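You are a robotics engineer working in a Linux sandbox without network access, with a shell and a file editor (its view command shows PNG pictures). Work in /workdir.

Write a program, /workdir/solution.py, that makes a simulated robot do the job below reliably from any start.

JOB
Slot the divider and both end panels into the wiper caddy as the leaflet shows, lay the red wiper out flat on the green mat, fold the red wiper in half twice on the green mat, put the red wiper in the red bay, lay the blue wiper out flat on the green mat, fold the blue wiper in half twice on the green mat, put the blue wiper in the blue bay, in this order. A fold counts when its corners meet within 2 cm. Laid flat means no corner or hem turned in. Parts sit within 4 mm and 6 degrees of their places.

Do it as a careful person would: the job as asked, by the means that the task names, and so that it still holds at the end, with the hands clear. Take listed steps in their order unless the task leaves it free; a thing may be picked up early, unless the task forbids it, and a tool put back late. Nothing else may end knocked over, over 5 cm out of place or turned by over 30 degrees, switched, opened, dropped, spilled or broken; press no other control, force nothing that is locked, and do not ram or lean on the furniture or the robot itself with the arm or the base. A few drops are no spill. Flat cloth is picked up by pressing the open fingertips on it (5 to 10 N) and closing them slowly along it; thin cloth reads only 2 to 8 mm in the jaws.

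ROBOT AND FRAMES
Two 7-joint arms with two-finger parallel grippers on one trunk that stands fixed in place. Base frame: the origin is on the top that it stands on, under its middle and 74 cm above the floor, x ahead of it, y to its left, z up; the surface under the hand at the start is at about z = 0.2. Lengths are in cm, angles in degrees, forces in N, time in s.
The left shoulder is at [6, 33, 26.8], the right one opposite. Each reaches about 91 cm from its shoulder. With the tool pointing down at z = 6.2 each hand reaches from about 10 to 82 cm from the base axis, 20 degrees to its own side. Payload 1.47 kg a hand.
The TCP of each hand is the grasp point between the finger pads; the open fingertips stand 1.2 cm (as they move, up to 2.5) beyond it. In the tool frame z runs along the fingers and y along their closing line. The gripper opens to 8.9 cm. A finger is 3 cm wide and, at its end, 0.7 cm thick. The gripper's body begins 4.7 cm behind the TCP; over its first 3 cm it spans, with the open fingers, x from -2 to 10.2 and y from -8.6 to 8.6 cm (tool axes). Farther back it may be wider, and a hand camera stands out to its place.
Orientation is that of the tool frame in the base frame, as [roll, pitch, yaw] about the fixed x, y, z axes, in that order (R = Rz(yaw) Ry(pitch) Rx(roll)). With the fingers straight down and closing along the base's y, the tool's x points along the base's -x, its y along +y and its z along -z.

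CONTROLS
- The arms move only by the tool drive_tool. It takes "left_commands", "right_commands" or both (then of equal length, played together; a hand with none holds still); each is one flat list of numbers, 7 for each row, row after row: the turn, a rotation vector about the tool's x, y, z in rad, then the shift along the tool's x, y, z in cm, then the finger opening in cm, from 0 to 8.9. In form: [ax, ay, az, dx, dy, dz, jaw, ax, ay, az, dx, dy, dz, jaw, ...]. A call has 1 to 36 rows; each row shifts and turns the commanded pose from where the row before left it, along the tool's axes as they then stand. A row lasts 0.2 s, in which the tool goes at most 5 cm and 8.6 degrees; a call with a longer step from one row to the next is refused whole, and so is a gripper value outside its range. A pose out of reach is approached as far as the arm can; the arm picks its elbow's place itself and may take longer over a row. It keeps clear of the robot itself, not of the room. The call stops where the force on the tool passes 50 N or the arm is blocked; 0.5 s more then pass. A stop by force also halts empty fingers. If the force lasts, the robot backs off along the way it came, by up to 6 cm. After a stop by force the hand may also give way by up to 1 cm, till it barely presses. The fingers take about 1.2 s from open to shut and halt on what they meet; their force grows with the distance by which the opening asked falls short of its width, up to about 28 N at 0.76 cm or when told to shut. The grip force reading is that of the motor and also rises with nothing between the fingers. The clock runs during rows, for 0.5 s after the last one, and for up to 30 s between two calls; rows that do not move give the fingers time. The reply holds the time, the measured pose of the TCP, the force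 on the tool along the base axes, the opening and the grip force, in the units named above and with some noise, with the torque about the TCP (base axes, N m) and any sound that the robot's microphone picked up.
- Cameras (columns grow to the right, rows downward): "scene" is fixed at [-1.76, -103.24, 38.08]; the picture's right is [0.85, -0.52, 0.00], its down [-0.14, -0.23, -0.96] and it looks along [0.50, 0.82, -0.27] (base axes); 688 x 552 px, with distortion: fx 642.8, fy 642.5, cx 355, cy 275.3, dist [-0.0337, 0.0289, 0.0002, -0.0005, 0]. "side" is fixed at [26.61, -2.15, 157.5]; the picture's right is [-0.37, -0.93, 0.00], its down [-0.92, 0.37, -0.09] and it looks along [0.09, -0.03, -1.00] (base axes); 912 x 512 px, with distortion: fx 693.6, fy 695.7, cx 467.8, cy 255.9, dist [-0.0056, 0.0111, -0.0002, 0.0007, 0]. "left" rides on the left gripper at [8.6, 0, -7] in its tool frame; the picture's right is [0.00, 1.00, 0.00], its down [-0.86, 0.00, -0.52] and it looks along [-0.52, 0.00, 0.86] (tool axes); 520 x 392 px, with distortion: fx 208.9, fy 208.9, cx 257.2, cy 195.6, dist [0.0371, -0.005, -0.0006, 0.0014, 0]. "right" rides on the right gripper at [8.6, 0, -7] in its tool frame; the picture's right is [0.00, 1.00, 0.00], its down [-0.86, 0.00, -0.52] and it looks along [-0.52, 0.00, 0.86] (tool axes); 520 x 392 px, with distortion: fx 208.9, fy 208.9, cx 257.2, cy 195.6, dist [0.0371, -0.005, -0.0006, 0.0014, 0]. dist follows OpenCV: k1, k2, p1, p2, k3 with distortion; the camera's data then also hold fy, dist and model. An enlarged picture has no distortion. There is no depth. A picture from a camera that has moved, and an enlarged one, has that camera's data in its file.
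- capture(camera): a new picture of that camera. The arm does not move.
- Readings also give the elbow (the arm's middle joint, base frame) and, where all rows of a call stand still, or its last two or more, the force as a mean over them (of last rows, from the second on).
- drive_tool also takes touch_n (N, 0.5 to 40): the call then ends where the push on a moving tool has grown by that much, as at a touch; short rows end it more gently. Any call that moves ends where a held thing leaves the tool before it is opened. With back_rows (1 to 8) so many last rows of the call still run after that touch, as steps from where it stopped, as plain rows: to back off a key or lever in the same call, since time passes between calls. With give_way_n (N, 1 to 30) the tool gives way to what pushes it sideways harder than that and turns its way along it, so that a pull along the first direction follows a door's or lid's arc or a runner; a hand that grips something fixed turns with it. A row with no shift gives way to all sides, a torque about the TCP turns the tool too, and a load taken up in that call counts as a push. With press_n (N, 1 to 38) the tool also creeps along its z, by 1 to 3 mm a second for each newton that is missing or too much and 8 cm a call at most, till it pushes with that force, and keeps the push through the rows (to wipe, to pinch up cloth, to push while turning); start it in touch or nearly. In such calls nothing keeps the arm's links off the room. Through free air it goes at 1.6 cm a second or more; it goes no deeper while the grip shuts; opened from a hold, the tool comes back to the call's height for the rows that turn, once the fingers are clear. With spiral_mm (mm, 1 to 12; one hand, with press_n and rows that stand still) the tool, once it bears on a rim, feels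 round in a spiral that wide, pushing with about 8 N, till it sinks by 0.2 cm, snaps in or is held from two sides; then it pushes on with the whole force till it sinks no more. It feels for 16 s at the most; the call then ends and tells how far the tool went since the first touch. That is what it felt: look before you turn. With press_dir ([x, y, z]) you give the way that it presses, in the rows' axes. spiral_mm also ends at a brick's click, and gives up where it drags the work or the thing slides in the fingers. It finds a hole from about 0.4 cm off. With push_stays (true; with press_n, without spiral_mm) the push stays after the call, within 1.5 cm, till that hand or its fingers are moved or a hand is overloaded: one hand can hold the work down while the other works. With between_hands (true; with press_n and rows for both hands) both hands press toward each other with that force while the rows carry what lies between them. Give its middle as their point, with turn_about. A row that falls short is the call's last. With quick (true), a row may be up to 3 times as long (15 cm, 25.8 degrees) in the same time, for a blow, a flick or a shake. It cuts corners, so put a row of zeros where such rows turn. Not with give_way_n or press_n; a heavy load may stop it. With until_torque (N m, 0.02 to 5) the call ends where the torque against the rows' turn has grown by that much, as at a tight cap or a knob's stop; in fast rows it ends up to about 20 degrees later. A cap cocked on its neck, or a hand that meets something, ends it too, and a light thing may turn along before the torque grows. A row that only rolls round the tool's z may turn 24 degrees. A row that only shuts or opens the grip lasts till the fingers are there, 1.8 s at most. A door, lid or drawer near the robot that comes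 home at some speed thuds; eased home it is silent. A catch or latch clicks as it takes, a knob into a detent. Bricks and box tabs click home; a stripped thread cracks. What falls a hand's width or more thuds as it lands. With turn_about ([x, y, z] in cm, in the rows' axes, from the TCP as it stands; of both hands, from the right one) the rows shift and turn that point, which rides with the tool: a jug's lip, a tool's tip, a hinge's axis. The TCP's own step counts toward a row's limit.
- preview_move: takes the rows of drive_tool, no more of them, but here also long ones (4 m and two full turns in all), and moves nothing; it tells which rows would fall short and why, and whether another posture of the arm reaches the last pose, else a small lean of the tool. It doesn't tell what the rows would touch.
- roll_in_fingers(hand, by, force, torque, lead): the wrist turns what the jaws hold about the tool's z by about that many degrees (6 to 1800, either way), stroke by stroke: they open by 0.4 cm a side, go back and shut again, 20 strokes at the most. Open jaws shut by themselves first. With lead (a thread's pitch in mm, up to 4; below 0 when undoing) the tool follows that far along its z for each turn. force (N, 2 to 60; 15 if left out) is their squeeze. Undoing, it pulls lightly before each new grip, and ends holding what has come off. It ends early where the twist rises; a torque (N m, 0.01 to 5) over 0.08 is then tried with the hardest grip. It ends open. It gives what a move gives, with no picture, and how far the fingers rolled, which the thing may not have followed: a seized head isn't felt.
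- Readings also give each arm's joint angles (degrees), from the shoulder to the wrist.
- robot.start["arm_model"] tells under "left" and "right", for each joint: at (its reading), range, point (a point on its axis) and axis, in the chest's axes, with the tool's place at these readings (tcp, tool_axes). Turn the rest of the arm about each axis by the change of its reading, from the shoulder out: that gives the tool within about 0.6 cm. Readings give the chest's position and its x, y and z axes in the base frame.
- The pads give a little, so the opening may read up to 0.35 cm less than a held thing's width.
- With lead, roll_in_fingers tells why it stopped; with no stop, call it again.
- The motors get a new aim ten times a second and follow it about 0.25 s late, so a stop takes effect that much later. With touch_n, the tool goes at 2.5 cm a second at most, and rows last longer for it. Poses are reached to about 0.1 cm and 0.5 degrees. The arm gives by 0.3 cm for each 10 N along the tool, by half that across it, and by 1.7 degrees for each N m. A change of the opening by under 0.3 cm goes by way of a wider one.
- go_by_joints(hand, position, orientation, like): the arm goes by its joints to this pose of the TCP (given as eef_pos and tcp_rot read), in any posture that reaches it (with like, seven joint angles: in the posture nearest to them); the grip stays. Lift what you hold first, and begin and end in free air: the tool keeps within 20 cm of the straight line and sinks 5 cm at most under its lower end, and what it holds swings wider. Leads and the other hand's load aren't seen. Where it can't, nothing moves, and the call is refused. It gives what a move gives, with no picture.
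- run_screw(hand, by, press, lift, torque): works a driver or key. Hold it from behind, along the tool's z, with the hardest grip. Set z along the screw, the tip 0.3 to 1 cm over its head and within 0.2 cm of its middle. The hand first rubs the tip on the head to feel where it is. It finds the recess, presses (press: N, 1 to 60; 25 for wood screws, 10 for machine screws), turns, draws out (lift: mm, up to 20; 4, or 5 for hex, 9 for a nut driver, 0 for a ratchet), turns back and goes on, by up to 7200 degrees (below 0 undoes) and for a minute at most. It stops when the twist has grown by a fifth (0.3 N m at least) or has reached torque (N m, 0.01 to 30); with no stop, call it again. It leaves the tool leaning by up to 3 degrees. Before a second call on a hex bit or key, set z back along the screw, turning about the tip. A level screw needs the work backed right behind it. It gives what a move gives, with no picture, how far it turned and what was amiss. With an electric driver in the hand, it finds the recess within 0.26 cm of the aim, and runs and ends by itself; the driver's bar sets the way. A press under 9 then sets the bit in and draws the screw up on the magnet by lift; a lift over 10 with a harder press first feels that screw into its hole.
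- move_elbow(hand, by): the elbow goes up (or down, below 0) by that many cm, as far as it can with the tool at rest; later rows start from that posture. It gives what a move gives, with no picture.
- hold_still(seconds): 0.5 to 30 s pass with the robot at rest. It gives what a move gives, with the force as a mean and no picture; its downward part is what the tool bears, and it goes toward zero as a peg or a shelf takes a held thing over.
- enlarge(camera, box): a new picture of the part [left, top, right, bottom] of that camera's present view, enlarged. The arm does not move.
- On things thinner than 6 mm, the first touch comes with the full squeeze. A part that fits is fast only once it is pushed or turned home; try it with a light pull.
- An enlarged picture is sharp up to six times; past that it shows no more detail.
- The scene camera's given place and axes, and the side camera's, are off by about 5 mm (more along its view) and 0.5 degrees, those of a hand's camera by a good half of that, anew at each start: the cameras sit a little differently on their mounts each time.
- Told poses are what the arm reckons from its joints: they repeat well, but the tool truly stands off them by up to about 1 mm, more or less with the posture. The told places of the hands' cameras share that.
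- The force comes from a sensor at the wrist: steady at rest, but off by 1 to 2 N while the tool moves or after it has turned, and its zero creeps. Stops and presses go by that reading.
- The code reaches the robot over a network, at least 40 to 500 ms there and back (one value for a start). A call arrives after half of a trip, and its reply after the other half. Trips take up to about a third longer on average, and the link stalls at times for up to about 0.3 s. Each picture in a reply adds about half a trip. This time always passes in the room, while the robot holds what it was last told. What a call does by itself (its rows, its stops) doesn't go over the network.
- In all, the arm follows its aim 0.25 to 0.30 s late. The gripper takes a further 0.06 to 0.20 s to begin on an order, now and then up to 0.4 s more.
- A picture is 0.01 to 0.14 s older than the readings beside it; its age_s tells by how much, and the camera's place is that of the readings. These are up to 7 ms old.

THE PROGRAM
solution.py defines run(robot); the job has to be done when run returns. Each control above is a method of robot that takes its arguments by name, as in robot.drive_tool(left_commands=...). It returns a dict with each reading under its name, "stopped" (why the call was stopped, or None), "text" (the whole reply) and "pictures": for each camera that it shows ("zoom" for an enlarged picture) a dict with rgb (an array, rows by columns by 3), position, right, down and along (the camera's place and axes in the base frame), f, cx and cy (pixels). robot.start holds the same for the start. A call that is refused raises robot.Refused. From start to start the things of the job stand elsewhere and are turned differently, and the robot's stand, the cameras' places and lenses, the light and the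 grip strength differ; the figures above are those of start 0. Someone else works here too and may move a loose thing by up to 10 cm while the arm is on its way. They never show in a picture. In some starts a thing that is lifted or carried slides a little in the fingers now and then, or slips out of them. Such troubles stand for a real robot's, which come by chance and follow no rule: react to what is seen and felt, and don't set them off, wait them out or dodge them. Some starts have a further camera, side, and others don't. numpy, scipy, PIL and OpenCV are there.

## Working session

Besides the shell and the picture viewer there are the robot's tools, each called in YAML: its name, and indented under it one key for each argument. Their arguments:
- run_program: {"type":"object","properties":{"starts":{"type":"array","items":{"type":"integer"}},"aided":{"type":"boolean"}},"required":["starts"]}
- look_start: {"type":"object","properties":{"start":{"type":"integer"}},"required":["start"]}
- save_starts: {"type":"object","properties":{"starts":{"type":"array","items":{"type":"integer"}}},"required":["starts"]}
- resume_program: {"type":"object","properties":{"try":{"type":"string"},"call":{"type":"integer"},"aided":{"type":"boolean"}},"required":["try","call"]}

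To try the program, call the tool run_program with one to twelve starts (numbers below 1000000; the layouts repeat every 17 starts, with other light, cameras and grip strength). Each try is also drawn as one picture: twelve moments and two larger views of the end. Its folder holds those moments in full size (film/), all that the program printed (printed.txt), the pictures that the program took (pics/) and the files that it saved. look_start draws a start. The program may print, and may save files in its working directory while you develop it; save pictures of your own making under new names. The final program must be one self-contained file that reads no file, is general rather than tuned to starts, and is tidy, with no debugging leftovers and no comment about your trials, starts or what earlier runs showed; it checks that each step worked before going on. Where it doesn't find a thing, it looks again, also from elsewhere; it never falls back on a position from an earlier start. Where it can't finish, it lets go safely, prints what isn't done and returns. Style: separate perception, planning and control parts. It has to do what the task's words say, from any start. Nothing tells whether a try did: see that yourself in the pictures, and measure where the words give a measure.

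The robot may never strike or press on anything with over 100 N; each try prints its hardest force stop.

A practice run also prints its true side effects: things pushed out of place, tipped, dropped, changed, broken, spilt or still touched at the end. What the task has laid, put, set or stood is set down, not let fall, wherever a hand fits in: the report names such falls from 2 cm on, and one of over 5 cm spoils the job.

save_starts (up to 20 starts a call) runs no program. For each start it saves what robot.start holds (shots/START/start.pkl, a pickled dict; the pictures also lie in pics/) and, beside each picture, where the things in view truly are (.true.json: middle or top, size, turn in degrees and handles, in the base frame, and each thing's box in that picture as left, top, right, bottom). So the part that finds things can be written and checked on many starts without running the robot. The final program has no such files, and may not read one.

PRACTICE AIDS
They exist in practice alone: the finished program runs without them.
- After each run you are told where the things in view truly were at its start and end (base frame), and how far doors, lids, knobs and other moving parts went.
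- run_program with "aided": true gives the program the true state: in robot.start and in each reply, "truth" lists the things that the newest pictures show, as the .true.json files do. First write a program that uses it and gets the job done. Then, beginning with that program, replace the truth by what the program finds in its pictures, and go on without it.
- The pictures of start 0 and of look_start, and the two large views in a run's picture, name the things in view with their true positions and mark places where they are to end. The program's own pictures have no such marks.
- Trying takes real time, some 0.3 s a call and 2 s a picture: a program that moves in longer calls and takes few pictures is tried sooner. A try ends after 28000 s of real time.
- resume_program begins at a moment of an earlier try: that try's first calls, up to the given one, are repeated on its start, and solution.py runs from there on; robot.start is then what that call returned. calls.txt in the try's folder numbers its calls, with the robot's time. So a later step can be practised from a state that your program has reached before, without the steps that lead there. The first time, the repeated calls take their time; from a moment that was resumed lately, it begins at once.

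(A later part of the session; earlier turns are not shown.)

```bash
cd /workdir; cat src/g_job.py; cat exp/f1.py; cat src/z_dev.py
```

```text
# ---------------------------------------------------------------- the job: survey and assembly

class Job:
    def __init__(self, robot):
        self.rig, self.table = Rig(robot), Table()
        self.loose = []

    def retry(self, step, *arguments, tries=3):
        for attempt in range(tries):
            try:
                return step(*arguments)
            except Trouble as trouble:
                self.let_go()
                if attempt == tries - 1:
                    raise trouble

    def let_go(self):
        """Set down whatever the hands hold, open them and lift them clear."""
        rig = self.rig
        shut = [hand for hand in HANDS if rig.at[hand][6] < 2.0]
        holding = [hand for hand in shut if rig.opening(hand) > 0.08]
        steps = []
        if holding and self.table.mat:
            spot, _ = self.table.spot()
            middle = np.mean([rig.at[hand][:2] for hand in holding], 0)
            if max(rig.at[hand][2] for hand in holding) > 7:
                steps.append(lambda: rig.shift(holding, spot.origin - middle, speed=2.5))
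            steps.append(lambda: rig.shift(holding, z=3.4, speed=0.5, touch_n=6.0))
        steps.append(lambda: shut and rig.shift(shut, jaw=3.5, rows=4))
        steps += [lambda hand=hand: rig.at[hand][2] < TRAVEL_HEIGHT and rig.shift([hand], z=TRAVEL_HEIGHT) for hand in HANDS]
        for step in steps:
            try:
                step()
            except Trouble:
                continue

    def survey(self):
        """Find the caddy, and by its labels the true place of each hand's camera."""
        rig, table, views = self.rig, self.table, []
        rig.travel({hand: viewpoint(hand, np.array([34.0, 30.0 * SIDE[hand]]), 44, 20 * SIDE[hand])
                    for hand in HANDS}, height=30.0)
        sightings = itertools.chain(
            (rig.view(hand, None) for hand in rig.eyes),
            (rig.look(table, (36.0, y), 44, box=None) for y in (-45.0, -15.0, 15.0, 45.0)))
        table.caddy = next(filter(None, map(find_caddy, sightings)), None)
        if table.caddy is None:
            raise Trouble("the caddy was not found")
        for hand in rig.eyes:
            stations = ((90, 27), (180, 36), (270, 27)) if hand == rig.eyes[0] else ((90, 32),)
            for turn, height in stations:
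                try:
                    views.append(rig.look(table, table.caddy.origin, height, [table.caddy.angle + SIDE[hand] * turn], [hand]))
                except Trouble:
                    continue
                if len(views) == 1:
                    table.caddy = find_caddy(views[0]) or table.caddy
        table.caddy, rig.errors, _ = calibrate(views, table.caddy, rig.errors)

    def look_over_mat(self, turns=(270, 0), shift=0.0):
        rig, table = self.rig, self.table
        views = [rig.look(table, table.caddy.out([-9.0 + shift, 27.0 + 5 * k]), 40, [table.caddy.angle + turn, table.caddy.angle + turn + 180], box=None)
                 for k, turn in enumerate(turns)]
        table.mat = find_mat(views, table.caddy)
        self.loose = find_panels(views, table.beside_caddy)

    def inspect(self, hand, panel, grip):
        """Look down on a panel from over the grip; gives where it stands now."""
        rig = self.rig
        p = viewpoint(hand, panel.frame.origin - 2.5 * along(grip[3]), panel.top + 19.0, grip[3])
        rig.travel({hand: p})
        rig.shift([hand])
        view = rig.view(hand)
        place = np.append(panel.frame.origin, panel.frame.angle)
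        found = refine_panel([EdgeMap(view, 2.0)], panel.kind, place, panel.floor, (0.7,))
        place = np.append(found.frame.origin, found.frame.angle)
        return refine_panel([EdgeMap(view, 0.8)], panel.kind, place, panel.floor, (0.35, 0.15, 0.06))

    def insert(self, kind, slot):
        rig, table = self.rig, self.table
        for shift in (0.0, -8.0, 6.0):
            if any(panel.kind == kind for panel in self.loose):
                break
            self.look_over_mat(shift=shift)
        candidates, self.loose = self.loose, []
        goal = seated(table, kind, slot)
        likeliest = [p for p in candidates if p.kind == kind][:2 if slot > 0 else 1]
        panel = max(likeliest, key=lambda p: p.frame.origin[0] + 100 * min(p.score, 0.5), default=None)
        if panel is None:
            raise Trouble(f"no standing {kind} was found")
        for hand, take, put, pitch, offset in insertions(table, panel, slot)[:16]:
            pick, place = panel_grip(hand, panel, take, pitch, offset), panel_grip(hand, goal, put, pitch, offset)
            rig.make_room(hand, [pick, place])
            if rig.can({hand: route(hand, rig.at[hand], pick) + route(hand, pick, place, pick[2] + 10.5)}):
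                break
        else:
            raise Trouble(f"the {kind} is out of reach")
        found = self.inspect(hand, panel, pick)
        if found.score < 0.3:
            raise Trouble(f"the {kind} has been moved")
        pick = panel_grip(hand, found, take, pitch, offset)
        rig.travel({hand: moved(pick, dz=7.0)})
        if rig.move({hand: pick}, speed=1.0, touch_n=8.0):
            raise Trouble(f"the fingers met something at the {kind}")
        rig.shift([hand], jaw=0.0)
        rig.shift([hand], rows=2)
        if not rig.holds(hand):
            raise Trouble(f"the fingers missed the {kind}")
        pick[6] = place[6] = 0.0
        rig.move({hand: route(hand, pick, moved(place, dz=6.2), pick[2] + 10.5)}, speed=3.0, turn=7.0)
        self.seat(hand, place)
        rig.shift([hand], jaw=2.5)
        rig.shift([hand], dz=9.0)
        self.loose = [p for p in candidates if p is not panel]

    def seat(self, hand, place):
        """Lower a held panel into its slot, feeling round for the slot if it lands on the rim."""
        rig = self.rig
        axes = self.table.caddy.axes
        for offset in ((0, 0), (0, 0.35), (0, -0.35), (0.35, 0), (-0.35, 0), (0, 0.7), (0, -0.7)):
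            aim = moved(place, np.array(offset) @ axes)
            rig.move({hand: moved(aim, dz=6.2)})
            rig.move({hand: moved(aim, dz=-1.0)}, speed=0.4, touch_n=8.0)
            if rig.at[hand][2] < place[2] + 0.4:
                return
            rig.shift([hand], z=place[2] + 6.2, speed=1.5)
        raise Trouble("the panel does not go into its slot")

    def assemble(self):
        self.retry(self.look_over_mat)
        for kind, slot in (("divider", 0.0), ("end panel", SLOT_PITCH), ("end panel", -SLOT_PITCH)):
            self.retry(self.insert, kind, slot, tries=4)

    # ------------------------------------------------------------ the job: laying a wiper flat

    def see_wiper(self, colour, yaws=(0, 90, 180, 270)):
        """The wiper's outline from above, looked for round the mat if it is not where it was."""
        rig, table = self.rig, self.table
        spot, _ = table.spot()
        beside = [table.mat.frame.out([x, 14.0]) for x in (12.0, 26.0)]
        places = [table.sighted[colour]] if colour in table.sighted else []
        for place in places + beside + [spot.origin, table.mat.frame.out([15.0, 30.0])]:
            outline = None
            for box, height in ((ZOOM_BOX, 38), (ZOOM_BOX, 38), (None, 46)):
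                try:
                    view = rig.look(table, place, height, [spot.angle + yaw for yaw in yaws], box=box)
                except Trouble:
                    break
                outline = find_wiper(view, colour, table.beside_caddy)
                if outline is None or (outline.whole and norm(outline.middle - place) < 7):
                    break
                place = outline.middle
            if outline is not None:
                table.sighted[colour] = outline.middle
                return outline
        raise Trouble(f"the {colour} wiper was not found")

    def draw_out(self, colour, outline, choice):
        """Hang the wiper from one tip and lay it out along the mat, which brings out its corners."""
        rig, table = self.rig, self.table
        tips = sorted(outline.corners(), key=lambda c: c.doubt - norm(c.point - outline.middle) / 6)
        for tip in tips[choice % max(1, min(2, len(tips))):] + tips[:1]:
            place, options = tip.point + 2.9 * tip.inward, []
            for hand, flip, direction in itertools.product(HANDS, (90, -90), (1, -1)):
                grip = pose(place, TIP_ON_CLOTH, wound(hand, place, heading(tip.inward) + flip), PINCH_WIDTH)
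                way = kite_way(table, hand, grip, -tip.inward, direction)
                if strain(hand, grip) == 0 and all(table.roomy(p) and twist(hand, p) < 160 for p in [grip, *way]):
                    cost = (abs(way[-1][3] - grip[3]) + abs(grip[3] - rig.at[hand][3]) + 3 * norm(way[3][4:6])
                            + 10 * norm(way[-1][4:6]) + 2 * norm(place - SHOULDER[hand]))
                    options.append((cost, hand, grip, way, direction))
            for _, hand, grip, way, direction in sorted(options, key=lambda option: option[0]):
                rig.make_room(hand, way)
                if rig.can({hand: route(hand, rig.at[hand], grip) + way}):
                    rig.pinch({hand: grip})
                    table.sighted[colour] = (way[4][:2] + way[-1][:2]) / 2
                    rig.move({hand: way[:4]}, speed=3.5)
                    rig.move({hand: way[4:]}, speed=2.2)
                    rig.smooth_out([hand], direction * along(table.mat.frame.angle + 90))
                    return
        raise Trouble("no tip of the wiper is in reach")

    def hem_plan(self, first, second):
        """The pinches at a hem and the way to lay the wiper from it, or None if the arms can't."""
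        rig, table = self.rig, self.table
        spot, room = table.spot()
        grips, outward = hem_grips(first, second)
        direction = 1 if outward[0] > 0 else -1
        if abs(outward[0]) < 0.4 or not all(
                table.roomy(p) and twist(hand, p) < 172 and strain(hand, p) == 0 for hand, p in grips.items()):
            return None
        half = WIPER / 2 - PINCH_INSET
        for drag, lean in ((7, 15), (4, 15), (4, 28), (1.5, 28), (0, 35)) if direction > 0 else ((0, 0),):
            way = laying_way(room, direction, drag)
            paths = abreast(spot, half, [(0.0, 24.0), *way], lean)
            if rig.can({hand: route(hand, rig.at[hand], grips[hand]) + paths[hand] for hand in HANDS}):
                return grips, way, lean, direction
        return None

    def hang_from_hem(self, grips, frame, x, lean=0.0, slack=2.0):
        """Pinch both ends of a hem and let the wiper hang free from it; gives half the hands' distance."""
        rig = self.rig
        rig.pinch(grips)
        half = norm(grips["left"][:2] - grips["right"][:2]) / 2
        start = frame.into((grips["left"][:2] + grips["right"][:2]) / 2)[0]
        rig.shift(HANDS, dz=4.0, speed=2.0)
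        rig.move(abreast(frame, half, [(0.5 * start, 17.0), (0.0, 30.0), (x, 30.0)], lean), speed=2.5, turn=5.0)
        return rig.tauten(most=slack)

    def spread(self, colour, grips, way, lean, direction):
        rig = self.rig
        spot, _ = self.table.spot()
        slack = (WIPER + 3 - 2 * PINCH_INSET - norm(grips["left"][:2] - grips["right"][:2])) / 2
        half = self.hang_from_hem(grips, spot, way[0][0], lean, max(slack, 1.5))
        self.table.sighted[colour] = spot.origin
        rig.move(abreast(spot, half, way[1:], lean), speed=1.8)
        rig.smooth_out(HANDS, direction * along(spot.angle))

    def tug(self, sheet):
        """Draw the corner that falls most short of the full square outward."""
        rig, table = self.rig, self.table
        outward = np.array([-c.inward for c in sheet.corners])
        for k in np.argsort(-(sheet.shortfall * outward).sum(1)):
            corner, gap = sheet.corners[k], sheet.shortfall[k]
            by = unit(unit(gap) + outward[k]) * np.clip(1.2 * norm(gap) + 0.4, 0.8, 2.5)
            place = corner.point + 2.0 * corner.inward
            options = [(hand, pose(place, TIP_ON_CLOTH, wound(hand, place, sheet.frame.angle + turn), 0.6))
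                       for hand, turn in itertools.product(HANDS, (0, 90, 180, 270))]
            options.sort(key=lambda o: norm(place - SHOULDER[o[0]]) + abs(o[1][3] - rig.at[o[0]][3]) / 10)
            for hand, p in options:
                if table.roomy(p) and table.roomy(moved(p, by)) and twist(hand, p) < 160:
                    rig.make_room(hand, [p])
                    if rig.can({hand: route(hand, rig.at[hand], p) + [moved(p, by)]}):
                        return rig.stroke(hand, p, by)
        raise Trouble("no corner of the wiper is in reach")

    def stand_by(self):
        """Both hands over the mat, side by side."""
        spot, _ = self.table.spot()
        self.rig.travel({hand: moved(path[0], jaw=PINCH_WIDTH) for hand, path in abreast(spot, 15.0, [(0.0, 18.0)]).items()})

    def flatten(self, colour):
        """Work on the wiper till it lies flat on the mat; gives it as it lies."""
        tugs = draws = spreads = 0
        for _ in range(24):
            try:
                outline = self.see_wiper(colour)
                sheet = read_sheet(outline)
                placed = sheet.open and self.table.on_mat(outline) and abs(sheet.frame.angle - self.table.mat.frame.angle) < 12
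                if placed and (sheet.flat or (tugs >= 3 and sheet.cover > 0.93)):
                    return sheet
                if placed and tugs < 5:
                    tugs += 1
                    self.tug(sheet)
                    continue
                tugs, plan = 0, None
                likely = [hem for hem in hems(outline) if hem[0] < 4.5 and norm(outline.middle - self.table.spot()[0].origin) < 20]
                if likely and spreads < 4:
                    self.stand_by()
                    likely.sort(key=lambda hem: hem[0] + 0.5 * (hem[2].point[1] < hem[1].point[1]))
                    plan = next(filter(None, (self.hem_plan(a, b) for _, a, b in likely[:3])), None)
                if plan:
                    spreads += 1
                    self.spread(colour, *plan)
                else:
                    draws, spreads = draws + 1, 0
                    self.draw_out(colour, outline, (draws - 1) // 2)
            except Trouble:
                self.let_go()
        raise Trouble(f"the {colour} wiper does not come to lie flat")

    # ------------------------------------------------------------ the job: folding and stowing

    def landed_end(self, colour, hand, frame, guess, half):
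        """The two corners of the hanging wiper's end that lies on the mat, toward the frame's -x."""
        rig = self.rig
        rig.shift(HANDS)
        views = [rig.view(eye, None) for eye in ([hand] if hand in rig.eyes else rig.eyes)]
        outline = find_wiper(views[0], colour, lambda xy: norm(xy - frame.out([guess + 8, 0])) < 30)
        if outline is None:
            raise Trouble("the wiper is not in sight")
        return [outline.farthest(along(frame.angle + 180 - 45 * s), frame.out([guess, s * half]), 8.0).point for s in (-1, 1)]

    def fold_once(self, colour, sheet, short=0.0):
        """Hang the wiper from its near hem, lay the lower half down and double the upper half back on it."""
        rig, table = self.rig, self.table
        spot, room = table.spot()
        grips, _ = hem_grips(sheet.corners[3], sheet.corners[0])
        self.stand_by()
        land = max(-room - 0.5, spot.into([21.0, spot.origin[1]])[0])
        half = self.hang_from_hem(grips, spot, land)
        rig.move(abreast(spot, half, [(land + x, z) for x, z in ((0, 27.3), (4, 25.3), (15, 22), (25.5, 12.5), (17.5, 12.2))]), speed=1.5)
        right = self.landed_end(colour, "right", spot, land + 6, WIPER / 2)[0]
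        left = self.landed_end(colour, "left", spot, land + 6, WIPER / 2)[1]
        hem = Frame((left + right) / 2, float(heading(left - right)) - 90)
        if abs(norm(left - right) - WIPER) > 2.5:
            raise Trouble("the lower hem did not land straight")
        rig.move(abreast(hem, half, [(3.8 + short + x, z) for x, z in ((5.5, 11), (2.5, 8), (0, 4.5), (0, 3.2))]), speed=1.5)
        rig.smooth_out(HANDS, -along(hem.angle))
        table.sighted[colour] = hem.out([WIPER / 4, 0])
        return hem
def experiment(job):
    job.survey(); job.assemble()
    sheet = job.flatten('red'); job.fold_once('red', sheet); job.see_wiper('red')


# ---- development harness
import builtins, pickle, time, traceback
np.set_printoptions(precision=2, suppress=True, linewidth=200)
_log = open('log.txt', 'w'); DATA = []; STATE = {}
def log(*a): builtins.print('%6.1f' % STATE['job'].rig.reply['t'] if 'job' in STATE else '', *a, file=_log, flush=True)
def r1(v): return np.round(np.asarray(v, float), 1).tolist()
def r2(v): return np.round(np.asarray(v, float), 2).tolist()
def true(name):
    T = STATE.get('truth') or []
    return [t for t in (T['things'] if isinstance(T, dict) else T) if t['name'] == name]
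def tc(colour):
    t = true(colour + ' wiper')
    return np.array(t[0]['own_corners']) if t else None
def tcs(colour):
    t = true(colour + ' wiper')
    if not t: return 'unseen'
    C = np.array(t[0]['own_corners']); D = norm(C[:, None] - C)
    return f"TRUE {r1(C)} open {t[0]['lies_open']} top {t[0]['top_z']} sides {r1([D[i, (i + 1) % 4] for i in range(4)])} max {D.max():.1f}"
class Spy:
    def __init__(s, robot): s.r = robot; s.start = robot.start; s.Refused = robot.Refused; s.n = 0
    def __getattr__(s, k):
        def f(**kw):
            r = getattr(s.r, k)(**kw)
            if k in ('capture', 'enlarge'):
                STATE['truth'] = r.get('truth'); p = next(iter(r['pictures'].values())); s.n += 1
                rig = STATE['job'].rig
                DATA.append(dict(n=s.n, hand=kw['camera'], tag=STATE.get('tag'), t=rig.reply['t'], at={h: rig.at[h].copy() for h in HANDS}, err=rig.errors.get(kw['camera']), truth=r.get('truth'),
                                 pic={**p, 'rgb': cv2.imencode('.jpg', p['rgb'][..., ::-1], [1, 95, cv2.IMWRITE_JPEG_SAMPLING_FACTOR, cv2.IMWRITE_JPEG_SAMPLING_FACTOR_444])[1]}))
            elif k == 'preview_move':
                if 'fall short' in r['text']: log('      preview:', r['text'][:170].replace('\n', ' '))
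            else:
                x = [l for l in r['text'].split('\n') if not l.startswith(('t:', 'left_', 'right_', 'chest', 'left joints', 'right joints', 'truth')) and 'changed by as much' not in l]
                if x: log('      !', ' | '.join(x)[:220])
            return r
        return f
def traced(cls, name, after=None):
    f = getattr(cls, name)
    def g(self, *a, **k):
        old = STATE.get('tag'); STATE['tag'] = name if cls is Job else old
        if cls is Job and not after: log('>', name, *[x for x in a if isinstance(x, (str, int, float))])
        try: r = f(self, *a, **k)
        except Trouble as e: log('  TROUBLE in', name, e); raise
        finally: STATE['tag'] = old
        if after: log(' ', name, after(self, a, r))
        return r
    setattr(cls, name, g)
def _see(self, a, o):
    s = read_sheet(o); C = tc(a[0]); d = lambda c: r1(norm(C[:, :2] - c.point).min()) if C is not None else '?'
    DATA[-1]['outline'] = o.points; DATA[-1]['colour'] = a[0]
    return (f"#{DATA[-1]['n']} {DATA[-1]['hand'][0]} cover {s.cover:.3f} dent {s.dent:.1f} short {r1(norm(s.shortfall))} open {s.open} mat {self.table.on_mat(o)} whole {o.whole} tips {[(r1(c.doubt), d(c)) for c in o.corners()]} "
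            f"hems {[(r1(h[0]), d(h[1]), d(h[2])) for h in hems(o)[:3]]}\n         {tcs(a[0])}")
def _ins(self, a, p):
    T = true('caddy ' + p.kind)
    if not T: return f'{p.score:.2f}'
    k = min(T, key=lambda t: norm(np.array(t['centre'][:2]) - p.frame.origin))
    return f"#{DATA[-1]['n']} {a[0]} {p.score:.2f} err {r2(Frame(np.array(k['centre'][:2]), k['yaw']).into(p.frame.origin))} {wrap(p.frame.angle - k['yaw'], 180):.1f} grip {r1(a[2])}"
traced(Job, 'survey', lambda s, a, r: f"{r2(s.table.caddy.origin)} {s.table.caddy.angle:.2f} {({h: r2(e) for h, e in s.rig.errors.items()})}")
traced(Job, 'look_over_mat', lambda s, a, r: f"{r1(s.table.mat.frame.origin)} {s.table.mat.frame.angle:.1f} room {s.table.spot()[1]:.1f} spot {r1(s.table.spot()[0].origin)} {[(p.kind, r2(p.score), r1(p.frame.origin)) for p in s.loose]}")
traced(Job, 'see_wiper', _see); traced(Job, 'inspect', _ins)
traced(Job, 'seat', lambda s, a, r: f"off {r2(s.rig.at[a[0]][:3] - a[1][:3])}")
traced(Job, 'landed_end', lambda s, a, r: f"#{DATA[-1]['n']} {a[1]} {r1(r)} {tcs(a[0])}")
traced(Job, 'hem_plan', lambda s, a, r: r and f"lean {r[2]} dir {r[3]} way {r1(r[1])}")
for _n in ('insert', 'draw_out', 'spread', 'tug', 'flatten', 'fold_once', 'let_go'): traced(Job, _n)
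traced(Rig, 'pinch', lambda s, a, r: {h: s.opening(h) for h in a[0]})
traced(Rig, 'tauten', lambda s, a, r: f"{2 * r:.1f}")
def run(robot):
    job = STATE['job'] = Job(Spy(robot)); t0 = time.time()
    try: experiment(job)
    except Exception: log(traceback.format_exc())
    log('end; real', round(time.time() - t0))
    pickle.dump(DATA, open('data.pkl', 'wb'))
```

```bash
cd /workdir; cat src/e_plan.py src/f_rig.py
```

```text
# ---------------------------------------------------------------- planning: reach and room

TRAVEL_HEIGHT = 15.0
TIP_ON_CLOTH = 2.9
LOOK_PITCH = 12.0


def azimuth(hand, xy):
    return float(heading(np.asarray(xy[:2]) - SHOULDER[hand]))


def wound(hand, xy, yaw):
    """The count of a yaw that lies in the middle turn of the wrist at a place."""
    middle = azimuth(hand, xy) + 180 * SIDE[hand]
    return middle + wrap(yaw - middle)


def twist(hand, p):
    return abs(p[3] - azimuth(hand, p) - 180 * SIDE[hand])


def strain(hand, p):
    """By how much a pose is too far (above 0) or too near (below 0) for the arm."""
    finger = attitude(p).apply([0, 0, 1.0])
    wrist = p[:3] - 26.9 * finger - lift(SHOULDER[hand], 26.8)
    sideways = wrist - (wrist @ finger) * finger
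    far = norm(wrist - 7.6 * unit(sideways)) - 62.5
    return max(far, 0.0) + min(norm(wrist[:2]) - 17.0, 0.0)


def eased(hand, p):
    """The pose, leaned toward or away from the shoulder as far as the arm needs."""
    q = p.copy()
    for _ in range(15):
        excess = strain(hand, q)
        if excess == 0:
            break
        q[4:6] += leaning(along(azimuth(hand, p)), -3 * np.sign(excess))
    return q


def hand_points(p):
    """Points on the outside of the hand."""
    tip, body = p[6] / 2 + 0.7, 6.3 + 0.26 * p[6]
    half = [(1.5, tip, 2.4), (-1.5, tip, 2.4), (1.8, tip + 2.6, -1.5), (-1.8, tip + 2.6, -1.5),
            (2, body, -4.7), (-2, body, -4.7), (10.2, 2.5, -4.7), (12, 2.5, -8),
            (4, 6.5, -12), (-4, 6.5, -12), (7, 7, -24), (-7, 7, -24)]
    return p[:3] + attitude(p).apply([(x, y * s, z) for x, y, z in half for s in (-1, 1)])


@dataclass
class Table:
    """What is known of the work place."""
    caddy: Frame = None
    mat: Mat = None
    sighted: dict = field(default_factory=dict)

    def in_leaflet(self, points, margin=0.8):
        local = self.mat.frame.into(points[..., :2])
        behind = local[..., 0] - self.mat.depth(local[..., 1]) - LEAFLET_SLOPE * points[..., 2]
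        return ((behind > -margin) & (points[..., 2] < LEAFLET_TOP + margin)
                & (local[..., 1] > LEAFLET_SPAN[0]) & (local[..., 1] < LEAFLET_SPAN[1]))

    def in_caddy(self, points, margin=0.6):
        local = np.abs(self.caddy.into(points[..., :2]))
        height = np.where(local[..., 0] > SLOT_PITCH - 2, CADDY_FLOOR + PANEL_HEIGHT["end panel"], CADDY_RIM)
        return (local < CADDY_HALF + margin).all(-1) & (points[..., 2] < height + margin)

    def roomy(self, p, caddy=True):
        """Whether the hand at this pose is clear of the leaflet and the caddy."""
        points = hand_points(p)
        return not ((self.mat and self.in_leaflet(points).any())
                    or (caddy and self.caddy and self.in_caddy(points).any()))

    def beside_caddy(self, xy):
        """Whether loose things of the job may lie at a place."""
        local = self.caddy.into(xy)
        return ((local[..., 1] > CADDY_HALF[1] + 1) & (local[..., 0] > -42) & (local[..., 0] < 32)
                & ~self.in_leaflet(lift(xy, 0.0), margin=0.0))

    def free_span(self):
        """The free stretch of the mat along its y."""
        wall = self.mat.frame.into(self.caddy.out([[-CADDY_HALF[0], CADDY_HALF[1]], CADDY_HALF]))
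        return wall[:, 1].max(), 0.0

    def spot(self):
        """Where a wiper is to lie open: on the mat, and as nearly between the arms as can be."""
        low, high = self.free_span()
        y = np.clip(self.mat.frame.into([30.0, 0.0])[1], low + WIPER / 2 + 3.0, high - WIPER / 2 - 1.5)
        depth = min(self.mat.depth(y - WIPER / 2), self.mat.depth(y + WIPER / 2))
        return Frame(self.mat.frame.out([depth / 2, y]), self.mat.frame.angle), depth / 2

    def on_mat(self, outline, slack=0.3):
        local = self.mat.frame.into(outline.points)
        return local[:, 0].min() > -slack and local[:, 1].max() < slack


def viewpoint(hand, target, height, yaw):
    """A pose from which the hand's camera looks down on a place, from aside if the arm needs that."""
    back = -along(azimuth(hand, target))
    upright = attitude(pose(target, 0, yaw, OPEN, leaning(along(yaw), LOOK_PITCH)))
    for aside in (0, 4, -4, 8, -8, 12, -12, 16, 20, 25, 30, 35):
        rotation = Rotation.from_rotvec(lift(leaning(back, np.degrees(np.arctan2(aside, height))), 0), degrees=True) * upright
        position = lift(target + aside * back, height) - rotation.apply(CAMERA_AT)
        p = pose_from(position, rotation, pose(target, 0, wound(hand, position, yaw), OPEN))
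        if strain(hand, p) == 0:
            break
    return p


def resting(hand):
    xy = SHOULDER[hand] + [19.0, 17.0 * SIDE[hand]]
    return pose(xy, 30.0, azimuth(hand, xy) + 170 * SIDE[hand], OPEN)


def route(hand, start, goal, height=TRAVEL_HEIGHT):
    """Up, round the arm's own base and down: always four poses."""
    up, over = moved(start, z=max(start[2], height)), moved(goal, z=max(goal[2], height))
    middle = (up + over) / 2
    radius = min(norm(up[:2] - SHOULDER[hand]), norm(over[:2] - SHOULDER[hand]), 30.0)
    if norm(middle[:2] - SHOULDER[hand]) < radius:
        middle[:2] = SHOULDER[hand] + radius * unit(middle[:2] - SHOULDER[hand])
    return [up, middle, over, goal]


# ---------------------------------------------------------------- planning: panels

GRIP_DEPTH = {"divider": 0.3, "end panel": 2.0}
PANEL_JAW = 3.0


@dataclass
class Insertion:
    hand: str
    pick: np.ndarray
    place: np.ndarray


def panel_grip(hand, panel, flip, pitch, offset):
    yaw = wound(hand, panel.frame.origin, panel.frame.angle + flip)
    return pose(panel.frame.origin + offset * along(yaw), panel.top - GRIP_DEPTH[panel.kind], yaw, PANEL_JAW,
                leaning(along(yaw), pitch))


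def seated(table, kind, slot):
    return Panel(kind, Frame(table.caddy.out([slot, 0.0]), table.caddy.angle + 90), CADDY_FLOOR)


def insertions(table, panel, slot):
    """Ways to take a panel to its slot, as (hand, flip at the pick, flip at the slot, pitch, offset), easiest first."""
    goal, ways = seated(table, panel.kind, slot), []
    for hand, take, put, pitch in itertools.product(HANDS, (0, 180), (0, 180), (0, 12, -12, 24, -20, 34)):
        offset = np.sign(pitch) * max(0.0, abs(pitch) - 12) / 10
        ends = panel_grip(hand, panel, take, pitch, offset), panel_grip(hand, goal, put, pitch, offset)
        if all(table.roomy(p, caddy=False) and twist(hand, p) < 160 and abs(strain(hand, p)) < 2 for p in ends):
            cost = (abs(pitch) / 6 + abs(ends[0][3] - ends[1][3]) / 90 + 3 * (hand == "left")
                    + sum(2 * abs(strain(hand, p)) + max(0, twist(hand, p) - 110) / 15 for p in ends))
            ways.append((cost, (hand, take, put, pitch, offset)))
    return [way for _, way in sorted(ways, key=lambda way: way[0])]


# ---------------------------------------------------------------- planning: wipers

PINCH_WIDTH, PINCH_DEPTH, PINCH_INSET = 3.2, 2.5, 1.8
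HELD_DEPTH = PINCH_DEPTH + PINCH_WIDTH / 2


def hem_grips(first, second, depth=PINCH_DEPTH):
    """Both hands' pinches at the ends of a hem, the cameras outboard, and the way out of the cloth."""
    u = unit(second.point - first.point)
    inward = across(u)
    places = [first.point + PINCH_INSET * u + depth * inward, second.point - PINCH_INSET * u + depth * inward]
    right, left = sorted(places, key=lambda place: place[1])
    turn = float(heading(left - right)) - 90
    return {"left": pose(left, TIP_ON_CLOTH, 270 + turn, PINCH_WIDTH),
            "right": pose(right, TIP_ON_CLOTH, -270 + turn, PINCH_WIDTH)}, -inward


def abreast(frame, half, way, lean=0.0):
    """Paths for two hands side by side, through (x, z) in a frame."""
    return {hand: [eased(hand, pose(frame.out([x, SIDE[hand] * half]), z, 270 * SIDE[hand] + frame.angle, 0.0,
                                    leaning(along(frame.angle), lean * np.clip((z - 6) / 18, 0, 1))))
                   for x, z in way] for hand in HANDS}


def laying_way(room, direction, drag):
    """(x, z) of a hem that is lowered and drawn along, so that the wiper ends flat round x = 0."""
    land = -WIPER / 2 - drag if direction > 0 else -min(WIPER / 2 + 1.0, room - 1.2)
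    end = WIPER / 2 - HELD_DEPTH + (0.0 if direction > 0 else np.clip(room - WIPER / 2 - 0.6, 0.0, 1.5))
    way = [(land, 30.0), (land, 27.0), (land + 4, 24.6), (end - 3.0, 6.5), (end, 3.2)]
    return [(direction * x, z) for x, z in way]


def kite_way(table, hand, grip, outward, direction):
    """One hand's path that hangs a wiper from a corner and lays it out along the mat."""
    spot, _ = table.spot()
    low, _ = table.free_span()
    start = max(low + 4.0 - table.mat.frame.into(spot.origin)[1], -19.0)
    tail, head = (start, start + 36.0) if direction > 0 else (start + 40.0, start + 3.0)
    turn = wrap(spot.angle + 90 * direction - heading(outward))
    yaw = wound(hand, spot.origin, grip[3] + turn)
    raised = grip[:2] + [min(0.0, 0.6 * (spot.origin[0] - grip[0])), 0.0]
    way = [(grip[:2], 8.0, grip[3]), (raised, 30.0, grip[3]), ([spot.origin[0], raised[1]], 44.0, (grip[3] + yaw) / 2),
           (spot.out([0, tail - direction]), 44.0, yaw), (spot.out([0, tail]), 38.0, yaw),
           (spot.out([0, tail + 8 * direction]), 31.0, yaw), (spot.out([0, head - 4 * direction]), 6.5, yaw),
           (spot.out([0, head]), 3.2, yaw)]
    return [eased(hand, pose(xy, z, a, 0.0)) for xy, z, a in way]


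# ---------------------------------------------------------------- control: arms and cameras

ZOOM_BOX = [90, 0, 430, 256]


def rows_of(poses):
    rows = []
    for a, b in zip(poses, poses[1:]):
        back = attitude(a).inv()
        rows += [*(back * attitude(b)).as_rotvec(), *back.apply(b[:3] - a[:3]), np.clip(b[6], 0, OPEN)]
    return [float(value) for value in rows]


class Rig:
    """Moves the arms through poses, and takes pictures."""

    def __init__(self, robot):
        self.robot, self.reply, self.at = robot, robot.start, {}
        self.errors = {hand: np.zeros(6) for hand in HANDS}
        self.eyes = [hand for hand in ("right", "left") if is_usable(robot.start["pictures"][hand])]
        for hand in HANDS:
            winding = SIDE[hand] * (180 + self.reply[hand + "_joint angles"][6])
            self.at[hand] = pose((0, 0), 0, azimuth(hand, self.reply[hand + "_eef_pos"]) + winding,
                                 min(OPEN, self.opening(hand)))
            self.at[hand] = self.measured(hand)

    def measured(self, hand):
        rotation = Rotation.from_euler("xyz", self.reply[hand + "_tcp_rot"], degrees=True)
        return pose_from(self.reply[hand + "_eef_pos"], rotation, self.at[hand])

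    def opening(self, hand):
        return self.reply[hand + "_opening"]

    def holds(self, hand):
        return self.at[hand][6] == 0 and self.opening(hand) > 0.08

    def steps(self, paths, speed, turn, rows):
        """The paths, cut into steps that the hands take together."""
        poses = {hand: [self.at[hand]] for hand in paths}
        for goals in zip(*(np.atleast_2d(path) for path in paths.values())):
            gaps = [goal - poses[hand][-1] for hand, goal in zip(paths, goals)]
            count = max(max(norm(gap[:3]) / speed, (abs(gap[3]) + norm(gap[4:6])) / turn) for gap in gaps)
            count = max(rows, int(np.ceil(count - 1e-6)))
            for hand, gap, goal in zip(paths, gaps, goals):
                poses[hand] += [goal - gap * k / count for k in reversed(range(count))]
        return poses

    def can(self, paths):
        """Whether the arms reach all of the paths without meeting each other."""
        poses = self.steps(paths, speed=40.0, turn=70.0, rows=1)
        try:
            reply = self.robot.preview_move(**{hand + "_commands": rows_of(poses[hand][:37]) for hand in paths})
        except self.robot.Refused:
            return False
        return "fall short" not in reply["text"]

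    def move(self, paths, speed=4.5, turn=8.0, rows=1, **options):
        """Follow the paths; tells whether a wanted touch ended the move."""
        poses = self.steps(paths, speed, turn, rows)
        for first in range(0, len(next(iter(poses.values()))) - 1, 36):
            part = {hand: poses[hand][first:first + 37] for hand in paths}
            try:
                self.reply = self.robot.drive_tool(**{hand + "_commands": rows_of(part[hand]) for hand in part}, **options)
            except self.robot.Refused as refusal:
                raise Trouble(f"a move was refused: {refusal}") from refusal
            stopped, missed = self.reply["stopped"], False
            for hand in part:
                self.at[hand] = part[hand][-1].copy()
                there = self.measured(hand)
                off = norm(there[:3] - self.at[hand][:3]) > 1.2 or norm(there[3:6] - self.at[hand][3:6]) > 6
                missed |= off and "press_n" not in options
                if stopped or off or "press_n" in options:
                    self.at[hand] = there
            if stopped and "touch_n" in options and "left the tool" not in stopped:
                return True
            if stopped or missed:
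                raise Trouble(stopped or "a pose was out of reach")
        return False

    def shift(self, hands, xy=(0.0, 0.0), dz=0.0, z=None, jaw=None, **options):
        return self.move({hand: moved(self.at[hand], xy, dz, z, jaw) for hand in hands}, **options)

    def routes(self, goals, height=TRAVEL_HEIGHT):
        return {hand: route(hand, self.at[hand], goal, height) for hand, goal in goals.items()}

    def travel(self, goals, height=TRAVEL_HEIGHT):
        paths = self.routes(goals, height)
        useful = [k for k in range(4) if k == 3 or any(
            norm(path[k][:6] - (path[k - 1] if k else self.at[hand])[:6]) > 0.05 for hand, path in paths.items())]
        self.move({hand: [path[k] for k in useful] for hand, path in paths.items()})

    def make_room(self, hand, places):
        """Take the other hand out of the way if it is near any of the places."""
        other = OTHER[hand]
        nearest = max(SIDE[other] * place[1] for place in [self.at[hand], *places])
        if SIDE[other] * self.at[other][1] - nearest < 30 and norm(self.at[other][:2] - resting(other)[:2]) > 3:
            rest = resting(other)
            rest[3] = np.clip(self.at[other][3], rest[3] - 90, rest[3] + 90)
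            self.travel({other: rest})

    def view(self, hand, box=ZOOM_BOX):
        if box is None:
            return View(self.robot.capture(camera=hand)["pictures"][hand], hand, self.errors[hand])
        return View(self.robot.enlarge(camera=hand, box=list(box))["pictures"]["zoom"], hand, self.errors[hand])

    def look(self, table, target, height, yaws=(0, 90, 180, 270), hands=HANDS, box=ZOOM_BOX):
        """A picture of a place from above, by the camera that gets there most easily."""
        options = []
        for hand, yaw in itertools.product([h for h in self.eyes if h in hands] or self.eyes, yaws):
            p = viewpoint(hand, np.asarray(target, float), height, yaw)
            if table.roomy(p) and twist(hand, p) < 165:
                cost = (norm(p[:3] - self.at[hand][:3]) / 20 + abs(p[3] - self.at[hand][3]) / 40
                        + abs(norm(p[4:6]) - LOOK_PITCH) / 2 + max(0, twist(hand, p) - 130) / 10)
                options.append((cost, hand, p))
        for _, hand, p in sorted(options, key=lambda option: option[0]):
            self.make_room(hand, [p])
            if self.can(self.routes({hand: p})):
                self.travel({hand: p})
                self.shift([hand])
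                return self.view(hand, box)
        raise Trouble("no camera gets a view of the place")

    # ------------------------------------------------------------ control: cloth in the fingers

    def touch_down(self, grips, force=7.0):
        """From a little above, set the open fingertips on the cloth and press."""
        self.move({hand: [moved(p, dz=1.5), p] for hand, p in grips.items()}, speed=2.5, rows=2)
        self.shift(grips, rows=3, press_n=force)

    def pinch(self, grips):
        self.travel({hand: moved(p, dz=6.0) for hand, p in grips.items()})
        self.touch_down(grips)
        self.shift(grips, dz=-0.01, jaw=0.0, press_n=7.0)
        self.shift(grips, dz=1.0, rows=3)
        if not all(self.holds(hand) for hand in grips):
            raise Trouble("the pinch missed the cloth")

    def tauten(self, force=2.0, most=2.0):
        """Draw the hands apart till the cloth between them pulls; gives half their distance."""
        u = unit(self.at["left"][:2] - self.at["right"][:2])
        self.move({hand: moved(self.at[hand], SIDE[hand] * most * u) for hand in HANDS}, speed=0.3, touch_n=force)
        return norm(self.at["left"][:2] - self.at["right"][:2]) / 2 - 0.1

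    def smooth_out(self, hands, outward, width=PINCH_WIDTH - 0.2):
        """Open on the mat, the inner finger at rest, so that the outer one irons the pinch flat."""
        self.shift(hands, rows=3, press_n=4.0)
        self.shift(hands, outward * width / 2, jaw=width, rows=10, press_n=4.0)
        self.shift(hands, dz=6.0)

    def stroke(self, hand, start, by):
        """Slide the uppermost layer of cloth with the fingertips."""
        self.travel({hand: moved(start, dz=4.0)}, height=9.0)
        self.touch_down({hand: start}, force=4.0)
        self.shift([hand], by, speed=0.5, press_n=4.0)
        self.shift([hand], dz=5.0)
```

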